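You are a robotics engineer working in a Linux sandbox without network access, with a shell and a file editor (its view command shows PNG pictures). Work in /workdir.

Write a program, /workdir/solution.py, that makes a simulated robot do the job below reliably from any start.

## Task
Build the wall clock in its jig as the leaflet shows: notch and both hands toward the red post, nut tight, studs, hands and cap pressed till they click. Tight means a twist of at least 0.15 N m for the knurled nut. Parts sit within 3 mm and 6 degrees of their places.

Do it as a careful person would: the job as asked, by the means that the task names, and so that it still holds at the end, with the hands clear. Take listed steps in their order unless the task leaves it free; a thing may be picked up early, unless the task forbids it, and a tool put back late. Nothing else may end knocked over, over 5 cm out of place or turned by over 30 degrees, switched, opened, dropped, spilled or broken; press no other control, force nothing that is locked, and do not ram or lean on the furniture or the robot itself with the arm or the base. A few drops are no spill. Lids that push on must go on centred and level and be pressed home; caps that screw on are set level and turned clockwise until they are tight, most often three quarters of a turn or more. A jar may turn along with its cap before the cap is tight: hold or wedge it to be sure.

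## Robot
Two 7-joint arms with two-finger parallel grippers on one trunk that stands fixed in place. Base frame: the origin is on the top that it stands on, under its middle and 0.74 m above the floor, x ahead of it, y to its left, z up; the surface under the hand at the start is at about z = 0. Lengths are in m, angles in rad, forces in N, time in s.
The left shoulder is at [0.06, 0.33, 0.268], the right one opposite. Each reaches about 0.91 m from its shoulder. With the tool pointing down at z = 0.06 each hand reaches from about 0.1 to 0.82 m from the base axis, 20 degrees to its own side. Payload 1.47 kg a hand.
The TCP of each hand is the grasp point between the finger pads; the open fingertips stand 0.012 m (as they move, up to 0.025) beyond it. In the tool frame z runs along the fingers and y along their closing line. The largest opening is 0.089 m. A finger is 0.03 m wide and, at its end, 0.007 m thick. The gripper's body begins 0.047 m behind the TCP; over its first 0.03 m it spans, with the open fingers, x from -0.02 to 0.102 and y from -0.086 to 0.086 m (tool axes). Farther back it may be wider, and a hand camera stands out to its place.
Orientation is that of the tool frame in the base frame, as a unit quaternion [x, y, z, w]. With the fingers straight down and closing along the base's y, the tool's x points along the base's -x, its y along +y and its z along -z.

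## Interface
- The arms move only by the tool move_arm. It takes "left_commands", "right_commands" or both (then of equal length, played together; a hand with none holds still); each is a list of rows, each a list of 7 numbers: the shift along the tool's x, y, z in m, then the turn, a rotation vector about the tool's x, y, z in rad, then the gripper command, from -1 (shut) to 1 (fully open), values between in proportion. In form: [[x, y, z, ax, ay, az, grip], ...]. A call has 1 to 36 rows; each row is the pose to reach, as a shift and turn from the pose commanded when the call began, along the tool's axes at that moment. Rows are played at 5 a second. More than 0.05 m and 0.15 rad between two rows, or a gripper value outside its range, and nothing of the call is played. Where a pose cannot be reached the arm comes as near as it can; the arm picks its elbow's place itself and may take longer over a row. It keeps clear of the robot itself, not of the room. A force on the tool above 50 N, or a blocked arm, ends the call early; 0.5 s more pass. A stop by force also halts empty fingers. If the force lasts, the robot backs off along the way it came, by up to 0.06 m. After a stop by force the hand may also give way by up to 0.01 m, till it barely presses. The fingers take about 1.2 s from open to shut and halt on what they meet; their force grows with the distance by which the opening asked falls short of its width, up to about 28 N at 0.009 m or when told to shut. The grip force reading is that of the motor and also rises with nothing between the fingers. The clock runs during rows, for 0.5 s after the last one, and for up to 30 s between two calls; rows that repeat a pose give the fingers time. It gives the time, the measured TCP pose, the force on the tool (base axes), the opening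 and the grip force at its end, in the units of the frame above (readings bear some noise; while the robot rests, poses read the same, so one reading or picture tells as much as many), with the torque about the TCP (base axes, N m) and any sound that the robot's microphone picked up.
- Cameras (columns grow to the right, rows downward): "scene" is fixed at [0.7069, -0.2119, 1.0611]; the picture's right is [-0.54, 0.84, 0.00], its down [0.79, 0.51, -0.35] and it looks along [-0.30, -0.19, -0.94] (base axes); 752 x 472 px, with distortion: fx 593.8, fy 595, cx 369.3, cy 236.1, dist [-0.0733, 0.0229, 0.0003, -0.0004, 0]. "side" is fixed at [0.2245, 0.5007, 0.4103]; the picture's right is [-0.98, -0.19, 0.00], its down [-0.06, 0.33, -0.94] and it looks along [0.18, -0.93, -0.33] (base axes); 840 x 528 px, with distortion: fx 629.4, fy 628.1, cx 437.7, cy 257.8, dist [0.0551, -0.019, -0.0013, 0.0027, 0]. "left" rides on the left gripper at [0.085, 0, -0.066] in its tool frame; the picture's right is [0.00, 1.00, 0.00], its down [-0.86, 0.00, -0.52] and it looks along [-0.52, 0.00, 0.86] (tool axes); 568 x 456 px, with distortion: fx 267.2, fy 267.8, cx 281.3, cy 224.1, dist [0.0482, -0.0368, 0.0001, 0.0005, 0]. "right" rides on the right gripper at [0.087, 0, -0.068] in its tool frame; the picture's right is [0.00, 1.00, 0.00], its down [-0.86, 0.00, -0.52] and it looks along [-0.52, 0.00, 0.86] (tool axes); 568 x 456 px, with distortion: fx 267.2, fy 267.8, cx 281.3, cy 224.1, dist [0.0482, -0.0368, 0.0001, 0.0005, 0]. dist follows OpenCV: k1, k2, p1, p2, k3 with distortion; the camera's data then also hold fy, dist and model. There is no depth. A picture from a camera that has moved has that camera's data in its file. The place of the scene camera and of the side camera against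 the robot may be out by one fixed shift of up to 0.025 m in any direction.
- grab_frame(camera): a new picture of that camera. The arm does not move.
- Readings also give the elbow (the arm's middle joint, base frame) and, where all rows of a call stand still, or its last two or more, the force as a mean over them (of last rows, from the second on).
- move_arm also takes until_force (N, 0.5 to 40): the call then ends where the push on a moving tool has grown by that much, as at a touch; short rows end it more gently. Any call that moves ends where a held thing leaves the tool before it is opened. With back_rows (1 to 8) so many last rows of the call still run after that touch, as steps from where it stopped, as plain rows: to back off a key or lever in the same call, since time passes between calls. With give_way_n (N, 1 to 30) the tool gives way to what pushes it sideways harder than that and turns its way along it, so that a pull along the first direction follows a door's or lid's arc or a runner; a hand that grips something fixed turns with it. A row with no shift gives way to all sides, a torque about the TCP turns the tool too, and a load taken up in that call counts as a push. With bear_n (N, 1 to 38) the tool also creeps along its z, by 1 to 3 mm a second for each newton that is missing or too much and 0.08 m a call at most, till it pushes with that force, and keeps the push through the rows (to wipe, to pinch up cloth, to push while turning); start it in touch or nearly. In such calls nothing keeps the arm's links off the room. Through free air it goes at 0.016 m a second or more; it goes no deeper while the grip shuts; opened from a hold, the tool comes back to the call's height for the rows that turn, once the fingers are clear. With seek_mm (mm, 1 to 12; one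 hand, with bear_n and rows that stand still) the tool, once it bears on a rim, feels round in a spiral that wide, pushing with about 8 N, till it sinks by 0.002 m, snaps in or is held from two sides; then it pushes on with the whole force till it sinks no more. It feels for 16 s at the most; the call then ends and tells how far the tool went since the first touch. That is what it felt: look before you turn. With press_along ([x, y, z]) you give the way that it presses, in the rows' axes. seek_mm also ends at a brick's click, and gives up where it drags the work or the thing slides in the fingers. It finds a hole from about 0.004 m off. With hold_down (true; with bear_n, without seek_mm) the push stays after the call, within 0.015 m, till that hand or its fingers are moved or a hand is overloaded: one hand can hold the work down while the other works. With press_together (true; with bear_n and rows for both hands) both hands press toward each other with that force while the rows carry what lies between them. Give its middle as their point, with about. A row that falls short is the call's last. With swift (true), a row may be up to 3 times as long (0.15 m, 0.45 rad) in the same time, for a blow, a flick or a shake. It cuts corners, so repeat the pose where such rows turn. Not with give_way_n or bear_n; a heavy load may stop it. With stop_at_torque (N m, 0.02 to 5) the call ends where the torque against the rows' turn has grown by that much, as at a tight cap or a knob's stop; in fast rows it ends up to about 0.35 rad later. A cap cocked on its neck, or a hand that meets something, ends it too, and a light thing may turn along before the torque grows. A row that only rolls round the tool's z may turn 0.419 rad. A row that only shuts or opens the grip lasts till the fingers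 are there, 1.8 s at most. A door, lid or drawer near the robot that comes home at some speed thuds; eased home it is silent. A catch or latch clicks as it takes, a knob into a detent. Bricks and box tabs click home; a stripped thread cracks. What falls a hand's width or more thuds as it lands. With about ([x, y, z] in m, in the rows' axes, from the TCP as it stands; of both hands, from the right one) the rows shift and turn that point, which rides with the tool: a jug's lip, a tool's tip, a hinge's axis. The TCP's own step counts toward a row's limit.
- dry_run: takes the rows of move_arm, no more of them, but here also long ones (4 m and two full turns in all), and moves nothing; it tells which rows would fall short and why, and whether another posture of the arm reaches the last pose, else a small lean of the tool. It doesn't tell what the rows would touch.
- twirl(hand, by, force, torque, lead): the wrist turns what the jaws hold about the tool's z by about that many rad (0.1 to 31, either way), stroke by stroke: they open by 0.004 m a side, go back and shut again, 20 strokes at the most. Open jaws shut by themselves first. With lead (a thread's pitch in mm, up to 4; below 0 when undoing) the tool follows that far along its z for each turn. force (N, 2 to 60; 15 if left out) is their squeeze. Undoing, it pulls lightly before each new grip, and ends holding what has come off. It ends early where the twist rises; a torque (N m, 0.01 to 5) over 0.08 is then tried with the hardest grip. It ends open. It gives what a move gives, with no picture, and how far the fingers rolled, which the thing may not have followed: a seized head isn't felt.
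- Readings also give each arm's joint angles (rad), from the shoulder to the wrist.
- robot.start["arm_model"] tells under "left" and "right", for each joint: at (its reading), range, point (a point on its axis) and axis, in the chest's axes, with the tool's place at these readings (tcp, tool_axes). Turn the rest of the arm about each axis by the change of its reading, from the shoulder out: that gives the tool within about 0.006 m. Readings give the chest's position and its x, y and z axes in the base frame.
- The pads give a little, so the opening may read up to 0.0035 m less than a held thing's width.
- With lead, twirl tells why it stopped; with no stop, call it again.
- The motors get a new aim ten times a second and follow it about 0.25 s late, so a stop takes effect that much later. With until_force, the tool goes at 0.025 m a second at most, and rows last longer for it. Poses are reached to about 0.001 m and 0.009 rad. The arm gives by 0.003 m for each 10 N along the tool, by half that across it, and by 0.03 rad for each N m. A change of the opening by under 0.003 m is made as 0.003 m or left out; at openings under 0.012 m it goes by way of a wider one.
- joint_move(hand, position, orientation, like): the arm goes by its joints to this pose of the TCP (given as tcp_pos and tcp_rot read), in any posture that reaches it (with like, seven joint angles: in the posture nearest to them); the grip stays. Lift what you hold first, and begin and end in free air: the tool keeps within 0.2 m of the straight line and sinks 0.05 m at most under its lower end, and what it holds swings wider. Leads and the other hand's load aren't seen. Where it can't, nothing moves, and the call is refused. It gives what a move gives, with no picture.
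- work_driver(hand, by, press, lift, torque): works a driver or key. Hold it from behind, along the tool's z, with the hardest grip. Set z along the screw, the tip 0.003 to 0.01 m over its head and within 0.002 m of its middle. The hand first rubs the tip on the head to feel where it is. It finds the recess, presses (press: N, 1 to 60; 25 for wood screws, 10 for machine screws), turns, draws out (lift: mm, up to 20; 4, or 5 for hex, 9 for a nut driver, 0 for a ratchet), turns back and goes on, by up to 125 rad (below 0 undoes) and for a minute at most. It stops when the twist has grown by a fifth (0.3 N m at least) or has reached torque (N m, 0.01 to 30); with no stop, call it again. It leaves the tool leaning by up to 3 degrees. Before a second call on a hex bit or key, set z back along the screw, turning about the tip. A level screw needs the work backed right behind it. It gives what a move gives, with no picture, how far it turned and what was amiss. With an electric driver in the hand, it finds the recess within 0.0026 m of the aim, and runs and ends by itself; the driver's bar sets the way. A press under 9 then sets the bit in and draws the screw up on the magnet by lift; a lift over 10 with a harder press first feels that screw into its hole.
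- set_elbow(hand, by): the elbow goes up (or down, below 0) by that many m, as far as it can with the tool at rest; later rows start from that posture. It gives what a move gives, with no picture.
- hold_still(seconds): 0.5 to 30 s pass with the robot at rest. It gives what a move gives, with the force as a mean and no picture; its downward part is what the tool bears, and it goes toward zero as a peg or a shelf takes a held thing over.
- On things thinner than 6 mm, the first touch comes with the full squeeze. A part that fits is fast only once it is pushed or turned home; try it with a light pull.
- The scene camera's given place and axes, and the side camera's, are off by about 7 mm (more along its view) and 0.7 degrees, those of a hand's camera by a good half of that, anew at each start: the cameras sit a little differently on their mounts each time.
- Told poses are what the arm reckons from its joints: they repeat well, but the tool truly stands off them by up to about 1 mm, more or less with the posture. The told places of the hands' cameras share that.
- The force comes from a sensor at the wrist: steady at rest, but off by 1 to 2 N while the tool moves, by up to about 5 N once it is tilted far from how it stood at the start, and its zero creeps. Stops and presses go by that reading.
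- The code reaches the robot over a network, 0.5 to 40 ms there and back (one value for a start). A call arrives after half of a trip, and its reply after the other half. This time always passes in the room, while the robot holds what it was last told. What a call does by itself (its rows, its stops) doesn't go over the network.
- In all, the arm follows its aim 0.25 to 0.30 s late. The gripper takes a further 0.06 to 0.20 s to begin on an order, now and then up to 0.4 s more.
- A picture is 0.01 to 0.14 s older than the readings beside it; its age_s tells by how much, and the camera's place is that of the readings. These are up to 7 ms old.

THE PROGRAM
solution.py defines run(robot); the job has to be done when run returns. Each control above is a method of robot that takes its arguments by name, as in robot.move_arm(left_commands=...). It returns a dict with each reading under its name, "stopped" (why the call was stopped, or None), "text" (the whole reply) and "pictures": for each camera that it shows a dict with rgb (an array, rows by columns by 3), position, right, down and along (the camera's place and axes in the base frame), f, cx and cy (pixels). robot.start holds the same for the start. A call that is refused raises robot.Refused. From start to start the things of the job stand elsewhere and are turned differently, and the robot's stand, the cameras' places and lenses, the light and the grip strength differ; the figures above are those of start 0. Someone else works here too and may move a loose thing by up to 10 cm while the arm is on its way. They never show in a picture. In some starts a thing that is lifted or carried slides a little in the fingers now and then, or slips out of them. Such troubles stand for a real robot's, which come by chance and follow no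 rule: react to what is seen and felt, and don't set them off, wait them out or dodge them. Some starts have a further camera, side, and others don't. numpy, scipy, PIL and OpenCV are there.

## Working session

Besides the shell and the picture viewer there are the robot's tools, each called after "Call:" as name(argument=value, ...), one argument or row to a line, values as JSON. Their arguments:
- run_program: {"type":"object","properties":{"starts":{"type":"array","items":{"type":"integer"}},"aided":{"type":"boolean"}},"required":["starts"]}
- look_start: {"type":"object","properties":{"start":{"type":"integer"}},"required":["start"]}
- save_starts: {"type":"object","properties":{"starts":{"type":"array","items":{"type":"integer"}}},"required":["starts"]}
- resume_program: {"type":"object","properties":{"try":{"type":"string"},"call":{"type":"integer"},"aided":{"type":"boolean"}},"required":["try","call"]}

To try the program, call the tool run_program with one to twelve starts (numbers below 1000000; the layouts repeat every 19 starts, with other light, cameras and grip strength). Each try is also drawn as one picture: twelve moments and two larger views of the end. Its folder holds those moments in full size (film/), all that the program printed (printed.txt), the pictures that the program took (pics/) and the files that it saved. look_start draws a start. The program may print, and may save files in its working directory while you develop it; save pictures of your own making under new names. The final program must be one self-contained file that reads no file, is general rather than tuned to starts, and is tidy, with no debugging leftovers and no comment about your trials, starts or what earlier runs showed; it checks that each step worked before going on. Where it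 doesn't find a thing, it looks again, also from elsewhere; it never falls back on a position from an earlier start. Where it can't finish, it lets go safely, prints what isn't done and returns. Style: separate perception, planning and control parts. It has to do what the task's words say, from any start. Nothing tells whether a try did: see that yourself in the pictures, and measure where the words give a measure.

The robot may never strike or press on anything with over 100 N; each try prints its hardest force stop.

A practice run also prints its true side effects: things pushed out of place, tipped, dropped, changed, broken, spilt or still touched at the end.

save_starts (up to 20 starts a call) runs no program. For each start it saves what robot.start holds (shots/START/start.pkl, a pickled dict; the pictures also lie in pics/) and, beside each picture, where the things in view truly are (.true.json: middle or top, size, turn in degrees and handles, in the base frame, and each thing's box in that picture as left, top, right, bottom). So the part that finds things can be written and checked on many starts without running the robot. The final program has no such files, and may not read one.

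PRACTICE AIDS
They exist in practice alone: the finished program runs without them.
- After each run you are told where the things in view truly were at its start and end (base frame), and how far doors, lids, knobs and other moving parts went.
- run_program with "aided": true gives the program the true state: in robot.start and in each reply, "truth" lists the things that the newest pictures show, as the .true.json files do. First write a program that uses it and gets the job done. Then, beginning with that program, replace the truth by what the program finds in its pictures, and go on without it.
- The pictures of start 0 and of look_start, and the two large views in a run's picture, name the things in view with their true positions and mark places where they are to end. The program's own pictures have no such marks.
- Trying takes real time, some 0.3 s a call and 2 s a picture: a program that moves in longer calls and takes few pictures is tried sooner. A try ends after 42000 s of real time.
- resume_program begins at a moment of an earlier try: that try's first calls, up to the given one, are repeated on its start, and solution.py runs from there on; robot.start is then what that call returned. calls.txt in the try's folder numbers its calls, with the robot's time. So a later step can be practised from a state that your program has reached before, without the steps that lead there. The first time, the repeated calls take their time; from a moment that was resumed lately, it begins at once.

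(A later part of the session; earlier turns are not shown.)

```bash
cd /workdir && wc -l src/*.py && cat dev/ed.py && cat src/45_rig.py
```

```text
   178 src/00_head.py
   205 src/10_models.py
   341 src/20_perception.py
   198 src/22_silhouettes.py
   269 src/24_search.py
   214 src/30_planning.py
   184 src/32_bench.py
   253 src/34_grasps.py
   188 src/40_control.py
   252 src/45_rig.py
   279 src/47_scout.py
   576 src/50_job.py
    43 src/60_debug.py
  3180 total
def sub(p,*pairs):
    s=open('/workdir/src/'+p).read()
    for a,b in zip(pairs[::2],pairs[1::2]):
        assert s.count(a)==1,(p,a,s.count(a)); s=s.replace(a,b)
    open('/workdir/src/'+p,'w').write(s)
class Rig:
    """The working arm with its camera and its load, moving among the things on the bench."""

    SIGHTING_OFFSETS = [(-0.05, 0, 0), (-0.03, 0.04, 0), (-0.03, -0.04, 0), (0, 0.045, 0), (0, -0.045, 0), (0, 0, -0.01)]

    def __init__(self, arm, bench):
        self.arm, self.bench = arm, bench
        self.mount = np.eye(4)
        self.load = None
        self.dropped = None  # what has slipped out, and where
        self.snaps_at_take = 0
        self.misses = []  # the grasps in which the fingers have failed to get a thing

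    @property
    def load_pose(self):
        return self.arm.pose @ self.load.held

    @property
    def has_taken(self):
        """Whether the last grasp has lifted its thing, even if that has since slipped out."""
        return self.load is not None or self.dropped is not None

    def balls(self, opening=None):
        balls = gripper_balls(self.arm.opening if opening is None else opening)
        return balls if self.load is None else np.r_[balls, self.load.balls()]

    def rate(self, chains, margin=0.004, opening=None, solids=None):
        """For each chain of poses, the cost of passing it, and the postures along it."""
        solids = self.bench.obstacles() if solids is None else solids
        if not len(chains):
            return np.zeros(0), []
        rated = self.arm.planner.postures(chains, self.balls(opening), solids, self.arm.posture, margin, 0.1 if self.load else 0.03)
        return np.array([cost for cost, _ in rated]), [postures for _, postures in rated]

    def travel(self, posture, pose, roam):
        """Goes through free air to a pose, in this posture, and tells whether it got there."""
        arm = self.arm
        for _ in range(2):
            route = arm.planner.path(arm.posture, posture, self.balls(), self.bench.obstacles(), bool(self.load), roam)
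            if route is None:
                log('no path', roam)  #DBG
                return False
            arrived = arm.follow(route, pose)
            self.check_load()
            if arm.reply["stopped"]:
                self.bench.surprises.append(Ball(arm.pose[:3, 3] + 0.05 * unit((pose - arm.pose)[:3, 3]), 0.03))
                raise Trouble("the arm ran into something")
            if arrived:
                return True
        return False

    def go(self, chains, margin=0.004, bias=0.0, opening=None, solids=None, roam=True):
        """Goes to the start of the best chain of poses that the arm can pass, and tells which it is, or None.

        It makes a detour only if it can't get to any of the best in a plain way."""
        costs, postures = self.rate(chains, margin, opening, solids)
        best = list(np.argsort(costs + bias)[:min(4, np.isfinite(costs).sum())])
        for roaming, index in list(itertools.product(sorted({False, roam}), best)):
            if index in best and self.travel(postures[index][0], chains[index][0], roaming):
                if len(chains[index]) == 1 or self.arm.can_pass(chains[index][1:]):
                    return index
                best.remove(index)
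        log('NO WAY', len(chains), np.isfinite(costs).sum())  #DBG
        return None

    def reach(self, chains, place_name, **options):
        index = self.go(chains, **options)
        if index is None:
            raise Trouble(f"the arm found no way to {place_name}")
        return index

    def rise(self, height):
        """Lifts the tool until the fingertips stand at least at this height."""
        missing = height - lowest_corner(self.arm.aim)
        if missing > 0.002:
            self.arm.shift(missing * Z, stride=0.02)

    # Looking

    def view(self, name='v'):
        self.arm.wait(0.5)
        view = View(self.arm.picture(), self.mount, self.arm.pose, self.arm.opening)
        _snap(self, name)  #DBG
        return view

    def arm_solids(self):
        """The whole arm as it stands, for the pictures of a fixed camera."""
        centres, radii = self.arm.kinematics.balls(self.arm.posture, gripper_balls(self.arm.opening)[-23:])
        return self.arm.planner.own_base + self.bench.other_arm + [Ball(*ball) for ball in zip(centres[0], radii)]

    def screens(self, but=None):
        """What may hide a thing from the hand camera."""
        return self.bench.room()[1:4] + self.bench.things(but) + self.bench.other_arm + self.arm.planner.own_base

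    def look_at(self, target, distance, azimuths=ALL_ROUND, elevations=(1.3,), name='v'):
        """A view of a target from one of these directions, earlier elevations preferred, or None."""
        screens = [solid for solid in self.screens() if solid.distance(target) > 0.0045]
        for farther, lower in ((0.0, 0.0), (0.05, 0.2), (0.1, 0.2)):
            options = [(viewpoint(target, distance + farther, azimuth, elevation - lower), 0.4 * rank)
                       for rank, elevation in enumerate(elevations) for azimuth in azimuths]
            options = [option for option in options if not hidden(screens, place(option[0], CAMERA_PLACE), target[None], 0.004)[0]]
            if self.go([[pose] for pose, _ in options], 0.008, np.array([bias for _, bias in options])) is not None:
                return self.view(name)
        return None

    def look_twice(self, target, distance, elevations, name='v'):
        """Views of a target from two sides, as far as the arm gets there."""
        first = self.look_at(target, distance, ALL_ROUND, elevations, name)
        if first is None:
            return []
        second = self.look_at(target, distance, other_sides(first, target), elevations, name)
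        return [first] if second is None else [first, second]

    # Taking and setting down

    def approach(self, grasps, but, margin, bias=0.0):
        """Brings the open hand over the best of the grasps. Gives its index and two views of the part, or None."""
        solids = self.bench.obstacles(but)
        costs = np.array([grasp.cost + 3 * sum(map(grasp.likeness, self.misses)) for grasp in grasps]) + bias
        for opening in {grasp.width + grasp.gap for grasp in grasps}:
            group = [index for index, grasp in enumerate(grasps) if grasp.width + grasp.gap == opening]
            costs[group] += self.rate([grasps[index].chain() for index in group], margin, opening, solids)[0]
        for index in np.argsort(costs)[:min(3, np.isfinite(costs).sum())]:
            grasp = grasps[index]
            self.arm.set_opening(grasp.width + grasp.gap)
            chains = [[grasp.back(0.025 + 0.03 * share) @ make_pose(share * np.array(offset)) for share in (1, 0.8, 0.6, 0.4, 0.2)]
                      + grasp.chain() for offset in self.SIGHTING_OFFSETS]
            if self.go(chains, margin, 0.3 * np.arange(len(chains)), grasp.width + grasp.gap, solids) is not None:
                aside = self.view('aside')
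                if not self.arm.move(grasp.back(0.025), until_force=6):
                    raise Trouble("the hand met something on its way to a part")
                return index, [aside, self.view('hover')]
        return None

    def take(self, grasp, thing, pose, squeeze=0.0):
        """Lowers the hand into a grasp, shuts it to the opening `squeeze` and lifts the thing that lies at the pose."""
        arm, way, surface = self.arm, grasp.way, grasp.spare is not None
        self.misses.append(grasp)
        arm.settle(grasp.back(0.015), -0.005 * way, 0.0004)
        short = 0.015
        for _ in range(2):
            touched = arm.touch((short + 0.005 * surface) * way, 2.5 if surface else 4, 0.002)
            short = (grasp.tool[:3, 3] - arm.pose[:3, 3]) @ way
            if short < 0.0025:
                break
        log('  take: touched', touched, 'short', mm(short))  #DBG
        if short > 0.0025:
            arm.move(grasp.back(0.04))
            raise Trouble(f"the fingers met something above the {thing.name}")
        if surface and (grasp.spare or not touched):
            arm.shift(-(grasp.spare if touched else 0.005) * way)
        for _ in range(3):
            arm.set_opening(squeeze)
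            if not arm.reply["stopped"]:
                break
            arm.set_opening(grasp.width + grasp.gap)
        arm.wait(0.5)
        origin, caught = arm.pose, -0.0035 < arm.opening - grasp.width < 0.0025
        if caught:
            arm.lost_load = False
            self.misses.pop()
            self.load, self.snaps_at_take = Load(thing, squared(inverse(origin) @ pose), arm.opening, origin), arm.snaps
            log('  held', mm((inverse(origin) @ pose)[:3, 3]), mm(arm.opening))  #DBG
        else:
            arm.set_opening(grasp.width + grasp.gap)
        arm.move(grasp.back(0.035), stride=0.012)
        if not caught:
            raise Trouble(f"the fingers missed the {thing.name}")
        self.check_load()

    def check_load(self):
        """Raises Trouble if what the hand held has left it, or has turned in it."""
        arm, load = self.arm, self.load
        if load is None or (arm.opening > load.width - 0.0017 and not arm.lost_load):
            return
        arm.wait(1.5)
        arm.lost_load = False
        if arm.opening > arm.asked_opening + 0.003:
            load.width = arm.opening
            raise Trouble(f"the {load.thing.name} turned in the fingers")
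        self.dropped, self.load = (load.thing, self.load_pose[:3, 3]), None
        raise Trouble(f"the {load.thing.name} slipped out of the fingers")

    def release(self, gap=0.008):
        width, self.load = self.load.width, None
        self.arm.set_opening(width + gap)
        self.arm.lost_load = False

    def set_down(self, tools, solids=None, bias=0.0):
        """Puts the load down with the tool at the best of these poses, and tells where it then lies."""
        chains = [[tool @ make_pose(-0.04 * Z), shifted(tool, 0.006 * Z)] for tool in tools]
        tool = tools[self.reach(chains, "a place to set its load down", margin=0.0, bias=bias, solids=solids)]
        self.arm.move(shifted(tool, 0.008 * Z), until_force=5)
        self.arm.touch(-0.011 * Z, 2.5)
        self.check_load()
        pose = self.load_pose
        self.release()
        self.arm.move(self.arm.aim @ make_pose(-0.04 * Z))
        return pose

    # Fitting

    def insert(self, seat, search, start, force=2.5, doubt=None, tries=9):
        """Lowers the load from the height `start` to its seat, trying offsets until it has passed all barriers.

        With `doubt` the tool feels round for the hole, unless the load is through by that much already."""
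        arm, offset = self.arm, np.zeros(3)
        for _ in range(tries):
            above = seat @ flat_pose(*offset, start - seat[2, 3])
            arm.settle(above @ inverse(self.load.held), 0.004 * Z, about=self.load.held[:3, 3])
            self.check_load()
            landed = inverse(seat) @ self.load_pose
            for _ in range(3):
                touched = arm.touch((seat[2, 3] - 0.002 - self.load_pose[2, 3]) * Z, force)
                height = self.load_pose[2, 3]
                if not touched or search.explains(height) or (search.is_through(height) and height < seat[2, 3] + 0.008):
                    break
            log('  insert', self.load.thing.name, 'offset', mm(landed[:2, 3]), round(np.degrees(yaw_of(landed)), 2), 'stop', mm(height), touched)  #DBG
            if doubt and not search.is_through(height + doubt):
                arm.seek()
                log('  seek', mm((inverse(seat) @ self.load_pose)[:2, 3]), mm(self.load_pose[2, 3]))  #DBG
            self.check_load()
            if search.is_through(self.load_pose[2, 3]) and np.linalg.norm((self.load_pose - seat)[:2, 3]) < 0.0065:
                return
            if 'peek' in _LOG: _LOG['peek']('stopped')  #DBG
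            offset = search.stopped((*landed[:2, 3], yaw_of(landed)), height)
            arm.shift((start - self.load_pose[2, 3]) * Z, stride=0.005)
        raise Trouble(f"the {self.load.thing.name} did not go on")

    def press_home(self, tools, opening, point, share):
        """Presses with the fingertips, which touch at each of these tool poses.

        The push acts on the line that lies by `share` of the way from the tool's axis to the point.
        Tells whether the fingers met anything."""
        arm, snaps = self.arm, self.arm.snaps
        arm.set_opening(opening)
        nearest = min(tools, key=lambda tool: np.linalg.norm(turn_of(inverse(tool) @ arm.aim)))
        step = inverse(nearest) @ arm.aim
        if np.linalg.norm(step[:2, 3]) > 0.005 or np.linalg.norm(turn_of(step)) > 0.3:
            chains = [[shifted(tool, 0.035 * Z), shifted(tool, 0.016 * Z)] for tool in tools]
            nearest = tools[self.reach(chains, "a part that is to be pressed", margin=0.001)]
        arm.settle(shifted(nearest, 0.014 * Z), 0.005 * Z, 0.0004)
        unloaded = arm.wrench
        for _ in range(2):
            touched = arm.touch((nearest[2, 3] - 0.004 - arm.aim[2, 3]) * Z, 2.5)
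            if not touched or arm.pose[2, 3] < nearest[2, 3] + 0.003:
                break
        log('  press from', mm(arm.pose[:3, 3] - nearest[:3, 3]), touched)  #DBG
        if touched:
            arm.press(unloaded, 0.006, share * place(inverse(nearest), point)[1])
        arm.move(shifted(nearest, 0.03 * Z))
        return touched or arm.snaps > snaps
```

```bash
cd /workdir && cat src/50_job.py
```

```text
# ======================================================================================================================
# The job
# ======================================================================================================================

def find_jig(arms, pictures):
    """A first guess at the jig's pose. Where it doesn't show, the hands go up, turn and look again."""
    for attempt in range(5):
        found = []
        for camera, picture in pictures.items():
            view = View(picture, tool=arms[camera].pose if camera in arms else None)
            score, pose = search([view], JIG_MARKS, (-0.1, -0.85), (0.9, 0.85), np.arange(36) * np.pi / 18)[0]
            found.append((score + 0.2 * (camera in arms and score > 0.6), pose, view))
        score, pose, view = max(found, key=lambda result: result[0])
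        log('jig', score, pose[:2, 3], np.degrees(yaw_of(pose)))  #DBG
        if score > 0.6:
            return search([view], JIG_MARKS, (-0.02, -0.02), (0.02, 0.02), np.radians(np.arange(-9, 10)), pose, 0.002)[0][1]
        for arm in arms.values():
            outward = np.sign(arm.kinematics.shoulder[1])
            arm.move(turned(shifted(arm.aim, 0.03 * Z), arm.aim[:3, 3], 0.6 * outward * Z), until_force=8)
            arm.wait()
        pictures = {camera: arms["left"].picture(camera) for camera in pictures}
    raise Trouble("the jig was not found")


def park(idle, working, bench):
    """Takes the idle arm out of the way and enters it on the bench's map."""
    shoulder = idle.kinematics.shoulder
    centres, radii = working.kinematics.balls(working.posture, gripper_balls(FULL_OPENING)[-12:])
    bench.other_arm = [Ball(centre, radius + 0.02) for centre, radius in zip(centres[0], radii)]
    bench.other_arm.append(Box.spanning(bench.jig, (0.41, -2, 0), (1, 2, 2)))  # the jig's turn is not yet well known
    poses = [hand_down(shoulder * (1, 1, 0) + 0.21 * heading(yaw) + 0.55 * Z, yaw + np.pi + turn)
             for yaw in np.radians(np.arange(-90, 91, 10)) for turn in (-0.8, 0.0, 0.8)]
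    gaps = np.array([np.linalg.norm(pose[:3, 3] - place(bench.jig, (0, -0.25, 0.3))) for pose in poses])
    Rig(idle, bench).go([[pose] for pose in poses], 0.02, 3 * np.maximum(0.65 - gaps, 0))
    centres, radii = idle.kinematics.balls(idle.posture, np.array([(0, 0, z, 0.11) for z in (-0.05, -0.15, -0.25)]))
    bench.other_arm = [Ball(*ball) for ball in zip(centres[0], radii)] + [Column(shoulder, 0.1, 0, 0.37)]
    working.reply = idle.reply


class Job:
    """The steps of the leaflet. Each raises Trouble if it has not worked, and may then be tried again."""

    HOVER = SHAFT_TIP + 0.022  # height of a part's underside while it is lined up with the shaft
    TIGHT = 0.22  # N m
    ATTEMPTS = 6

    def __init__(self, robot):
        self.robot = robot
        self.arm = self.bench = self.rig = self.scout = None
        self.entry = None  # the hole into which the level hand has last set a stud
        self.faults = []

    def steps(self):
        return [("finding the jig and the parts", self.get_bearings),
                ("making room", self.make_room),
                ("measuring the shaft", lambda: self.scout.sight_shaft(MOVEMENT_TOP + 0.003)),
                ("the hanger", lambda: self.mount_flat(HANGER)),
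                ("the rubber washer", lambda: self.mount_flat(RUBBER)),
                ("the clock face", self.mount_face),
                ("the brass washer", lambda: self.mount_flat(BRASS)),
                ("putting the nut on", lambda: self.lay_on(NUT)),
                ("tightening the nut", self.tighten_nut),
                *[(f"hour stud {number}", partial(self.mount_stud, number)) for number in range(1, 5)],
                ("the hour hand", lambda: self.mount_hand(HOUR)),
                ("the minute hand", lambda: self.mount_hand(MINUTE)),
                ("the cap", self.mount_cap)]

    # Preparing

    def get_bearings(self):
        """Finds the jig, picks the arm that works, calibrates its camera and finds the other things."""
        if self.arm is None:
            arms = {side: Arm(self.robot, side) for side in ("left", "right")}
            self.bench = bench = Bench(find_jig(arms, self.robot.start["pictures"]))
            self.arm, idle = sorted(arms.values(), key=lambda arm: np.linalg.norm(arm.kinematics.shoulder - bench.jig[:3, 3]))
            self.rig = Rig(self.arm, bench)
            self.scout = Scout(self.rig)
            _watch_over(self)  #DBG
            park(idle, self.arm, bench)
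            self.arm.set_opening(0.03)
        self.scout.take_stock(self.scout.calibrate())

    def make_room(self):
        """Moves the loose parts away that the hand would run into, or that the mounted face would cover."""
        bench = self.bench
        pinch = self.choose_pinch()
        passes = [(tool, Pinch.OPENING) for tool in pinch.chain(bench.face, bench.face_seat)]
        passes += [(grasp.tool, grasp.width + grasp.gap) for part, pose in bench.waiting.items()
                   for grasp in part_grasps(part, pose, bench.things(part))[:2]]
        bench.reserve(passes)
        tries = {}
        for _ in range(30):
            items = [item for item in bench.loose if bench.in_the_way(item) and tries.get(item, 0) < 6]
            if not items:
                return
            item = min(items, key=lambda item: tries.get(item, 0))
            tries[item] = tries.get(item, 0) + 1
            try:
                if self.still_there(item) and bench.in_the_way(item):
                    self.lay_aside(item)
            except Trouble as trouble:
                log('TROUBLE making room', trouble)  #DBG
                self.recover()

    def choose_pinch(self):
        """The best way to take the face to the jig. If there is none, the face is first turned on its stand."""
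        rig, bench = self.rig, self.bench

        def rate(chains):
            return rig.rate(chains, 0.002, Pinch.OPENING, bench.room() + bench.things(bench.face) + bench.other_arm)[0]

        pinches = [Pinch(angle, side) for angle in np.radians(np.arange(20, 341, 5)) for side in (1, -1)]
        pinches = [pinches[index] for index in np.flatnonzero(np.isfinite(rate([pinch.ending(bench.face_seat) for pinch in pinches])))]
        for _ in range(4):
            self.scout.measure_face()
            chains = [pinch.chain(bench.face, bench.face_seat) for pinch in pinches]
            costs = rate(chains)
            if np.isfinite(costs).any():
                costs += [2.0 * bench.crowding(chain, Pinch.OPENING) for chain in chains]
                log('pinch', np.degrees(pinches[np.argmin(costs)].angle), pinches[np.argmin(costs)].side, np.sort(costs)[:5])  #DBG
                return pinches[np.argmin(costs)]
            turns = np.radians([20, -20, 30, -30, 40, -40, 55, -55, 75, -75, 110, -110, 150, -150])
            counts = np.array([np.isfinite(rate([pinch.chain(bench.face @ flat_pose(0, 0, turn), bench.face_seat)
                                                 for pinch in pinches])).sum() for turn in turns])
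            log('turn', counts)  #DBG
            if not counts.any():
                break
            self.turn_face([np.clip(turns[index], -1, 1) for index in np.argsort(np.abs(turns) - counts) if counts[index]])
        raise Trouble("the arm cannot take the face by its rim")

    def turn_face(self, angles):
        """Turns the face on its stand, with a finger in its notch, by one of these angles; earlier ones are preferred."""
        arm, face = self.arm, self.bench.face
        arm.set_opening(0.05)
        ways = list(itertools.product(angles, (1, -1), (0, np.pi), (0.0, 0.3, -0.3)))
        chains = [[notch_hook(face, share * angle, height, *way) for share, height in ((0, 0.02), (0.5, 0.007), (1, 0.007))]
                  for angle, *way in ways]
        bias = np.array([0.3 * angles.index(angle) + 8 * abs(lean) for angle, _, _, lean in ways])
        angle, *way = ways[self.rig.reach(chains, "the notch of the face", margin=0.002, bias=bias)]
        arm.move(notch_hook(face, 0, 0.004, *way), until_force=5)
        if arm.move(notch_hook(face, 0, -0.007, *way), stride=0.002, until_force=3):
            arm.play([notch_hook(face, share * angle, -0.007, *way) for share in np.linspace(0, 1, 18)[1:]])
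        arm.shift(0.035 * Z)

    # Loose parts

    def still_there(self, item):
        """Measures a loose part; if it has gone, finds it again and tells that it had."""
        if self.scout.confirm(item):
            return True
        self.scout.look_for(item.body, item.centre)
        return False

    def take_item(self, item, grasps, margin, bias=0.0):
        """Takes a loose part in the best of the grasps and tells whether the arm could reach any."""
        rig, bench = self.rig, self.bench
        approached = rig.approach(grasps, item, margin, bias)
        if approached is None:
            return False
        index, views = approached
        pose, mismatch = relocate_item(views, item, rig.screens() + bench.neighbours(item)) or (item.pose, 0.0)
        log('relocate', mm((pose - item.pose)[:3, 3]), np.degrees(turn_of(pose @ inverse(item.pose))), mismatch)  #DBG
        _tell(rig, item.body, pose)  #DBG
        if mismatch > 1.5 * MISMATCH_LIMIT:
            raise Trouble(f"the {item.body.name} has moved")
        try:
            rig.take(grasps[index].following(item.pose, pose), item.body, pose)
        finally:
            if rig.has_taken:
                bench.loose.remove(item)
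        return True

    def lay_aside(self, item):
        """Puts a loose part down at an open spot, in the way in which it has to be taken to be mounted."""
        rig, bench = self.rig, self.bench
        solids = bench.obstacles(item) + self.arm.planner.no_hand_zone
        grasps = [grasp for gap in (0.008, 0.004, 0.002) for grasp in shifting_grasps(item, bench.level_under(item), gap, solids)]
        if not self.take_item(item, grasps, 0.0, 0.6 * righting_costs(grasps, item.body, item.pose)):
            raise Trouble(f"the fingers cannot get at a {item.body.name}")
        self.put_away()

    def put_away(self):
        """Sets what the hand holds down at an open spot, turned toward the way in which it can be mounted."""
        rig, bench, thing, held = self.rig, self.bench, self.rig.load.thing, self.rig.load.held
        rig.rise(0.06)
        spots = bench.free_spots(rig.load_pose[:3, 3], self.arm.kinematics.shoulder)[:40:4]
        ways = setting_down(thing, held)
        options = [(flat_pose(*spot[:2], yaw) @ tool, rank + 0.1 * order) for order, spot in enumerate(spots) for yaw in ALL_ROUND[::2]
                   for rank, (_, tool) in enumerate(ways)]
        tools, bias = map(np.array, zip(*options))
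        if isinstance(thing, Body):
            later = rig.rate([regrasp(thing, tool @ held).chain() for tool in tools], 0.0, thing.width + 0.011)[0]
            bench.loose.append(Item(thing, rig.set_down(tools, bias=np.minimum(later, 12) + bias)))
        else:
            pose = rig.set_down(tools, bias=bias)
            rig.rise(0.06)
            self.scout.look_for(thing, pose[:3, 3])

    def fetch(self, body):
        """Gets a loose part into the hand, in a grasp in which it can be mounted."""
        bench = self.bench
        for _ in range(5):
            if not any(item.body is body for item in bench.loose):
                self.scout.look_for(body)
            item = max((item for item in bench.loose if item.body is body), key=bench.readiness)
            item.attempts += 1
            if not self.still_there(item):
                continue
            if self.take_item(item, mounting_grasps(item, bench.level_under(item)), 0.002):
                self.rig.rise(0.06)
                return
            self.lay_aside(item)
        raise Trouble(f"no {body.name} could be taken")

    # Parts that go on the shaft

    def take_part(self, part):
        """Gets a flat part into the hand, and tells whether it can be mounted in that grasp."""
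        rig, bench = self.rig, self.bench
        if part not in bench.waiting:
            self.scout.look_for(part)
        guess = bench.waiting[part]
        astray = bool(np.abs(guess - bench.board @ flat_pose(*part.slot, RIDGE_TOP))[:3, 3].max() > 0.003)
        grasps = part_grasps(part, guess, bench.obstacles(part), astray)
        later = np.array([min(rig.rate(self.shaft_chains(part, inverse(grasp.tool) @ guess)[::3], 0.0, grasp.width)[0]) for grasp in grasps])
        costs = np.minimum(later, 20 + righting_costs(grasps, part, guess) if astray else np.inf)
        approached = rig.approach(grasps, part, -0.001, costs)
        if approached is None:
            raise Trouble(f"the arm found no way to the {part.name}")
        index, views = approached
        spreads = (0.003, 0.003, 0.001, 1e-6, 1e-6, 0.04 if part.blade else 1e-6)
        pose, support = fit_outline(views, part_outline(part, guess[2, 2] < 0), guess, (), spreads, 7)
        log('part', part.name, mm(place(inverse(guess), pose[:3, 3])), np.degrees(yaw_of(inverse(guess) @ pose)), support, 'lean', np.degrees(np.arccos(-grasps[index].tool[2, 2])), 'cost', grasps[index].cost, later[index])  #DBG
        _tell(rig, part, pose)  #DBG
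        if support < (0.4 if astray else 0.5):
            rig.rise(guess[2, 3] + 0.08)
            self.scout.track(part)
            raise Trouble(f"the {part.name} has moved")
        if bench.dial is None:
            self.scout.align_scene_camera()
        try:
            rig.take(grasps[index].following(guess, pose), part, pose, squeeze=0.0185 if part is RUBBER else 0.0)
        finally:
            if rig.has_taken:
                del bench.waiting[part]
        rig.rise(max(0.07, guess[2, 3] + 0.045))
        return np.isfinite(later[index])

    def shaft_chains(self, part, held):
        """The ways for the tool to bring a part, held like this, down over the shaft."""
        return [[self.bench.shaft @ flat_pose(0, 0, turn, z) @ inverse(held) for z in (self.HOVER, SHAFT_TIP + 0.008)]
                for turn in ([0.0] if part.blade else ALL_ROUND)]

    def thread(self, part):
        """Lowers the part in the hand over the shaft, and gives the wrist's reading from before it touched."""
        rig, bench = self.rig, self.bench
        turn = ALL_ROUND[rig.reach(self.shaft_chains(part, rig.load.held), "the shaft", margin=0.002)]
        rig.view('held'); _tell(rig, part, rig.load_pose)  #DBG
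        search = HoleSearch(shaft_barriers(part.hole, part.seat), (0.0005, 0.0005, 0.0), 0.0012 if part is CAP else 0.0025)
        self.arm.wait(0.5)
        unloaded = self.arm.wrench
        rig.insert(bench.shaft @ flat_pose(0, 0, turn, part.seat), search, SHAFT_TIP + 0.003, doubt=0.0013 * (part is not HANGER))
        return unloaded

    def aim_hand(self):
        """Turns the clock hand in the fingers about the shaft until it is seen to point straight; tells whether it does."""
        rig, arm = self.rig, self.arm
< truncated lines 270-288 >
...nd():
                self.arm.press(unloaded, 0.0035)
            self.rig.release(0.012 if part is NUT else 0.006)
            self.bench.stack.append(part)

    def check_on_shaft(self, part):
        """Makes sure by sight that a part lies on its seat, and tells by how much it is turned there."""
        self.rig.rise(SHAFT_TIP + 0.015)
        error, support = self.scout.measure_seated(part)
        seen = support > 0.3 and np.linalg.norm(error[:2, 3]) < 0.003
        if not seen and not self.has_clicked:
            self.write_off(part)
        return yaw_of(error) if seen else 0.0

    def write_off(self, part):
        """A part that is not on the shaft after all has to be searched for."""
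        self.bench.stack.remove(part)
        self.rig.dropped = BODIES.get(part, part), self.bench.shaft[:3, 3]
        raise Trouble(f"the {part.name} does not lie on its seat")

    def mount_flat(self, part):
        self.lay_on(part)
        if abs(self.straighten(part, np.radians(2.5))) > SKEW_LIMIT:
            raise Trouble(f"the {part.name} does not point to the red post")

    def straighten(self, part, wanted):
        """Turns a part that lies loose on the shaft toward the red post, and tells by how much it is still off."""
        for _ in range(3):
            error = self.check_on_shaft(part)
            if abs(error) < wanted:
                return error
            self.turn_on_shaft(part, error)
        return self.check_on_shaft(part)

    def turn_on_shaft(self, part, error):
        """Takes hold of a part that lies askew on its seat, and turns it straight."""
        rig, arm, seat = self.rig, self.arm, self.bench.seat(part)
        hub = make_pose((part.grips[0], 0, max(part.tips, 0.0) + 0.002))
        ways = [[seat @ flat_pose(0, 0, turn) @ hub @ fingers_at(np.zeros(3), yaw) for turn in (error, 0.0)] for yaw in (0, np.pi)]
        arm.set_opening(2 * part.radius + 0.008)
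        askew, straight = ways[rig.reach([[shifted(way[0], 0.05 * Z)] for way in ways], f"the {part.name}")]
        arm.settle(shifted(askew, 0.025 * Z), 0.005 * Z, 0.0004)
        arm.touch(-0.025 * Z, stride=0.002)
        arm.set_opening(0)
        arm.move(shifted(straight, (arm.aim - askew)[2, 3] * Z), swing=0.05, about=place(inverse(askew), seat[:3, 3]), stop_at_torque=0.15)
        arm.set_opening(2 * part.radius + 0.006)

    def mount_face(self):
        if self.bench.dial is None:
            self.lay_face()
        self.check_face()

    def lay_face(self):
        """Takes the face off its stand by the rim and lowers it over the shaft and the red post."""
        rig, arm, bench = self.rig, self.arm, self.bench
        pinch = self.choose_pinch()
        self.scout.align_scene_camera()
        face, seat = bench.face, bench.face_seat
        arm.set_opening(Pinch.OPENING)
        chain = pinch.chain(face, seat)
        rig.reach([chain], "the rim of the face", margin=0.002, solids=bench.obstacles(face))
        arm.move(pinch.scoop(face, 0), stride=0.003, until_force=4)
        if np.linalg.norm((arm.pose - pinch.scoop(face, 0))[:3, 3]) > 0.005:
            arm.move(chain[0])
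            raise Trouble("the fingers ran into the rim of the face")
        arm.play([pinch.scoop(face, share) for share in np.linspace(0, 1, 13)[1:]])
        arm.set_opening(0)
        arm.wait(0.5)
        if not 0.002 < arm.opening < 0.008:
            arm.set_opening(Pinch.OPENING)
            arm.play([pinch.scoop(face, share) for share in np.linspace(1, 0, 13)[1:]])
            arm.move(chain[0])
            raise Trouble("the fingers missed the rim of the face")
        arm.lost_load = False
        rig.load = Load(FACE, inverse(pinch.tool(np.eye(4))) @ make_pose(-FACE_THICKNESS * Z), arm.opening, arm.pose)
        arm.move(chain[3], stride=0.012, swing=0.04)
        rig.check_load()
        arm.move(chain[5], stride=0.02, swing=0.06, about=rig.load.held[:3, 3])
        rig.check_load()
        self.scout.sight_held_face()
        barriers = shaft_barriers(FACE.hole, FACE.seat) + [(RED_POST_TOP + 0.001, RED_POST[0], NOTCH_HALF_WIDTH - RED_POST_RADIUS)]
        rig.insert(seat, HoleSearch(barriers, (0.0008, 0.0008, 0.007), 0.0115), SHAFT_TIP + 0.004, force=1.5, tries=16)
        rig.release()
        arm.move(arm.aim @ make_pose(-0.026 * Z), stride=0.005)
        arm.shift(0.07 * Z)
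        bench.face, bench.reserved, bench.dial = None, [], shifted(seat, FACE_THICKNESS * Z)

    def check_face(self):
        bench = self.bench
        dial, support = self.scout.measure_dial(self.rig.look_twice(bench.jig[:3, 3] + 0.11 * Z, 0.18, (1.3, 1.1), name='dial'))
        _tell(self.rig, 'face', dial)  #DBG
        error = inverse(shifted(bench.face_seat, FACE_THICKNESS * Z)) @ dial
        if support < 0.5 or np.linalg.norm(error[:3, 3]) > 0.0035 or np.linalg.norm(turn_of(error)) > 0.05:
            raise Trouble("the face does not lie on its seat")
        bench.dial = flat_pose(*dial[:2, 3], yaw_of(dial), bench.dial[2, 3])

    def straddle_nut(self):
        """Brings the open fingers round the nut, just above the face; twirling lets the hand drift."""
        arm, point = self.arm, self.bench.shaft[:3, 3] + (self.bench.dial[2, 3] + 0.003) * Z
        if arm.opening < NUT_BODY.width + 0.008:
            arm.set_opening(NUT_BODY.width + 0.012)
        tool = fingers_at(point, yaw_of(arm.pose))
        if np.linalg.norm((arm.pose - tool)[:3, 3]) > 0.01:
            tools = [fingers_at(point, yaw) for yaw in ALL_ROUND]
            tool = tools[self.rig.reach([[shifted(tool, 0.04 * Z), shifted(tool, 0.002 * Z)] for tool in tools], "the nut", margin=0.001)]
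        arm.move(tool, until_force=5)

    def tighten_nut(self):
        """Runs the nut down until the twist rises, and tries it once more with the wrist."""
        arm = self.arm
        self.lay_on(NUT)
        for _ in range(12):
            self.straddle_nut()
            arm.call("twirl", None, hand=arm.side, by=9, torque=self.TIGHT)
            if arm.reply["stopped"] and "twist" in arm.reply["stopped"]:
                arm.set_opening(0)
                arm.wait(0.5)
                gripped, before = abs(arm.opening - NUT_BODY.width) < 0.004, arm.pose
                stopped = arm.play(arm.line(arm.aim @ make_pose(turn=0.25 * Z), swing=0.015), stop_at_torque=0.19)["stopped"]
                log('nut check', gripped, stopped, np.degrees(turn_of(inverse(before) @ arm.pose)), arm.reading('wrist_torque'))  #DBG
                arm.set_opening(NUT_BODY.width + 0.01)
                if gripped and stopped:
                    self.check_on_shaft(NUT)
                    self.check_face()
                    return
        self.check_on_shaft(NUT)
        raise Trouble("the nut did not get tight")

    def mount_hand(self, part):
        """A hand is pressed home while the fingers keep it straight; if it slides in them, it is pressed from above."""
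        self.lay_on(part)
        if not self.has_clicked:
            self.straighten(part, np.radians(1.5))
            self.press_on_shaft(part, 0.008)
        if abs(self.check_on_shaft(part)) > SKEW_LIMIT:
            self.faults.append(f"the {part.name} does not point to the red post")

    def mount_cap(self):
        self.lay_on(CAP)
        self.press_on_shaft(CAP, 0.0)
        self.check_on_shaft(CAP)

    def press_on_shaft(self, part, opening):
        self.rig.rise(SHAFT_TIP + 0.015)
        top = self.bench.shaft[:3, 3] + (part.seat + part.height + 0.001) * Z
        tools = [hand_down(top + fingertip(opening) * Z, yaw) for yaw in yaw_of(self.arm.aim) + ALL_ROUND]
        if not self.click(f"the {part.name}", tools, opening, top):
            self.write_off(part)

    @property
    def has_clicked(self):
        """Whether a click has been heard since the latest part was taken."""
        return self.arm.snaps > self.rig.snaps_at_take

    def click(self, name, tools, opening, point, share=0.0):
        """Presses a part until it clicks, unless it has clicked on its way in. Tells whether the fingers met it."""
        for more in (1.0, 1.2, 1.35):
            if not self.has_clicked and not self.rig.press_home(tools, opening, point, more * share):
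                return False
        if not self.has_clicked:
            self.faults.append(f"{name} did not click")
            log('UNCLICKED', name)  #DBG
        return True

    # Studs. They lie on their sides, so a level hand sets them in; it reaches only some holes, and a hand
    # from above takes them on from there.

    def mount_stud(self, count):
        """Gets the studs in the face up to this count."""
        bench = self.bench
        if len(bench.studs) < count:
            self.enter_stud()
        else:
            self.check_stud()
        if bench.studs[-1] == self.entry and count < 4:
            self.move_stud()
        self.press_stud(bench.studs[-1])
        self.rig.view('pressed'); _tell(self.rig, STUD_BODY, bench.hole(bench.studs[-1]))  #DBG

    def enter_stud(self):
        """Sets a loose stud into the open hole that a level hand reaches best."""
        rig, bench = self.rig, self.bench
        self.fetch(STUD_BODY)
        held = rig.load.held
        rig.load.held = held @ flat_pose(0, 0, np.pi * (held[2, 0] > 0))
        rig.view('held'); _tell(rig, STUD_BODY, rig.load_pose)  #DBG
        ways = list(itertools.product(bench.open_holes, np.radians(np.arange(-60, 61, 12))))
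        chains = [[bench.hole(*way) @ make_pose((back, 0, height)) @ inverse(rig.load.held)
                   for back, height in ((0.03, 0.022), (0, 0.02), (0, 0.004))] for way in ways]
        self.entry, turn = ways[rig.reach(chains, "a hole for a stud", margin=0.001)]
        dial, support = self.scout.measure_dial([rig.view('aim')])
        _tell(rig, STUD_BODY, rig.load_pose)  #DBG
        shift = place(dial, STUD_HOLES[self.entry]) - bench.hole(self.entry)[:3, 3] if support > 0.5 else np.zeros(3)
        self.arm.move(shifted(bench.hole(self.entry, turn), 0.017 * Z) @ inverse(rig.load.held))
        self.set_stud(self.entry, shifted(bench.hole(self.entry, turn), shift), 0.0006)

    def press_stud(self, index):
        """The studs lie beyond the posts that bear the face, so one finger holds the face down while the other presses."""
        height, span = STUD_BODY.height + 0.0008, FULL_OPENING + FINGER_THICKNESS
        top = self.bench.hole(index) @ make_pose(height * Z)
        chords = [top @ flat_pose(0, 0, skew) @ make_pose(turn=-height / span * Y) for skew in (-0.44, 0.44)]
        tools = [chord @ hand_down((-FULL_OPENING / 2 - 0.001, 0, fingertip(FULL_OPENING)), side * np.pi / 2)
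                 for chord in chords for side in (1, -1)]
        if not self.click(f"the stud at {3 * (4 - index)} o'clock", tools, FULL_OPENING, top[:3, 3], 0.52):
            raise Trouble("the fingers did not meet the stud")

    def set_stud(self, index, seat, spread):
        search = HoleSearch([(seat[2, 3] + STUD_PIN, 0.0, 0.0008)], (spread, spread, 0.0))
        self.rig.insert(seat, search, seat[2, 3] + STUD_PIN + 0.003, doubt=STUD_PIN)
        self.rig.release()
        self.bench.studs.append(index)
        self.arm.shift(0.03 * Z)
        self.check_stud()

    def check_stud(self):
        """Makes sure by sight that the latest stud stands in its hole; if not, it has to be searched for."""
        bench = self.bench
        if not self.scout.sees_stud(bench.studs[-1]):
            self.rig.dropped = STUD_BODY, bench.hole(bench.studs.pop())[:3, 3]
            raise Trouble("a stud did not stay in its hole")

    def move_stud(self):
        """Takes the latest stud from above out of its hole and sets it into another."""
        rig, arm, bench = self.rig, self.arm, self.bench
        source, target = bench.studs[-1], bench.open_holes[0]
        pose, way = shifted(bench.hole(source), 0.001 * Z), (bench.hole(target) - bench.hole(source))[:3, 3]
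        grasps = [Grasp(fingers_at(pose[:3, 3] + 0.002 * Z, yaw), STUD_BODY.width, 0.012, spare=None) for yaw in ALL_ROUND + yaw_of(pose)]
        arm.set_opening(grasps[0].width + grasps[0].gap)
        chains = [[grasp.back(0.04), shifted(grasp.back(0.045), way), shifted(grasp.back(0.001), way)] for grasp in grasps]
        grasp = grasps[rig.reach(chains, "a stud in the face", margin=0.001)]
        rig.view('station'); _tell(rig, STUD_BODY, pose)  #DBG
        try:
            rig.take(grasp, STUD_BODY, pose)
        finally:
            if rig.has_taken:
                bench.studs.pop()
        rig.rise(SHAFT_TIP + 0.016)
        arm.shift(way)
        rig.check_load()
        self.set_stud(target, shifted(pose, way - 0.001 * Z), 0.0004)

    # The whole

    def recover(self):
        """After a step has failed: puts down what the hand holds, and lifts the hand clear."""
        rig = self.rig
        if rig is None:
            return
        rig.rise(SHAFT_TIP + 0.025)
        if rig.dropped is not None:
            (thing, point), rig.dropped = rig.dropped, None
            log('DROPPED', thing.name, 'at', mm(place(inverse(self.bench.jig), point)))  #DBG
            self.arm.wait(2); self.arm.set_opening(0.03); rig.look_twice(point * (1, 1, 0) + 0.04 * Z, 0.24, (1.35, 1.1), name='dropped'); _tell(rig, thing, make_pose(point))  #DBG
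            self.scout.missing += [thing] * isinstance(thing, Body)
            if thing is not FACE:
                self.scout.look_for(thing, point)
        if rig.load is not None and isinstance(rig.load.thing, Body):
            self.put_away()
        elif rig.load is not None:
            part, pose = rig.load.thing, rig.set_down([rig.load.origin])
            if part is not FACE:
                self.bench.waiting[part] = pose
        rig.rise(SHAFT_TIP + 0.025)

    def build(self):
        """Does the steps in turn, and tells what is not done."""
        steps = self.steps()
        for number, (name, step) in enumerate(steps):
            if number < _LOG.get('from', 0): continue  #DBG
            _save(self, number, name)  #DBG
            for attempt in range(1, self.ATTEMPTS + 1):
                try:
                    step()
                    break
                except Exception as trouble:  # whatever went wrong, the hand has to let go safely
                    log('TROUBLE', name, trouble, '' if isinstance(trouble, Trouble) else traceback.format_exc())  #DBG
                    if _LOG.get('strict'): raise  #DBG
                    with suppress(Trouble, self.robot.Refused):
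                        self.recover()
                    if attempt == 5 and number > 0 and name != 'the clock face': log('SKIPPED', name); print('SKIPPED', name, trouble); break  #DBG
                    if attempt == self.ATTEMPTS:
                        return self.faults + [f"{name}: {trouble}"] + [later for later, _ in steps[number + 1:]]
        self.rig.rise(0.2)
        return self.faults


def run(robot):
    for shortfall in Job(robot).build():
        print("Not done:", shortfall)
```

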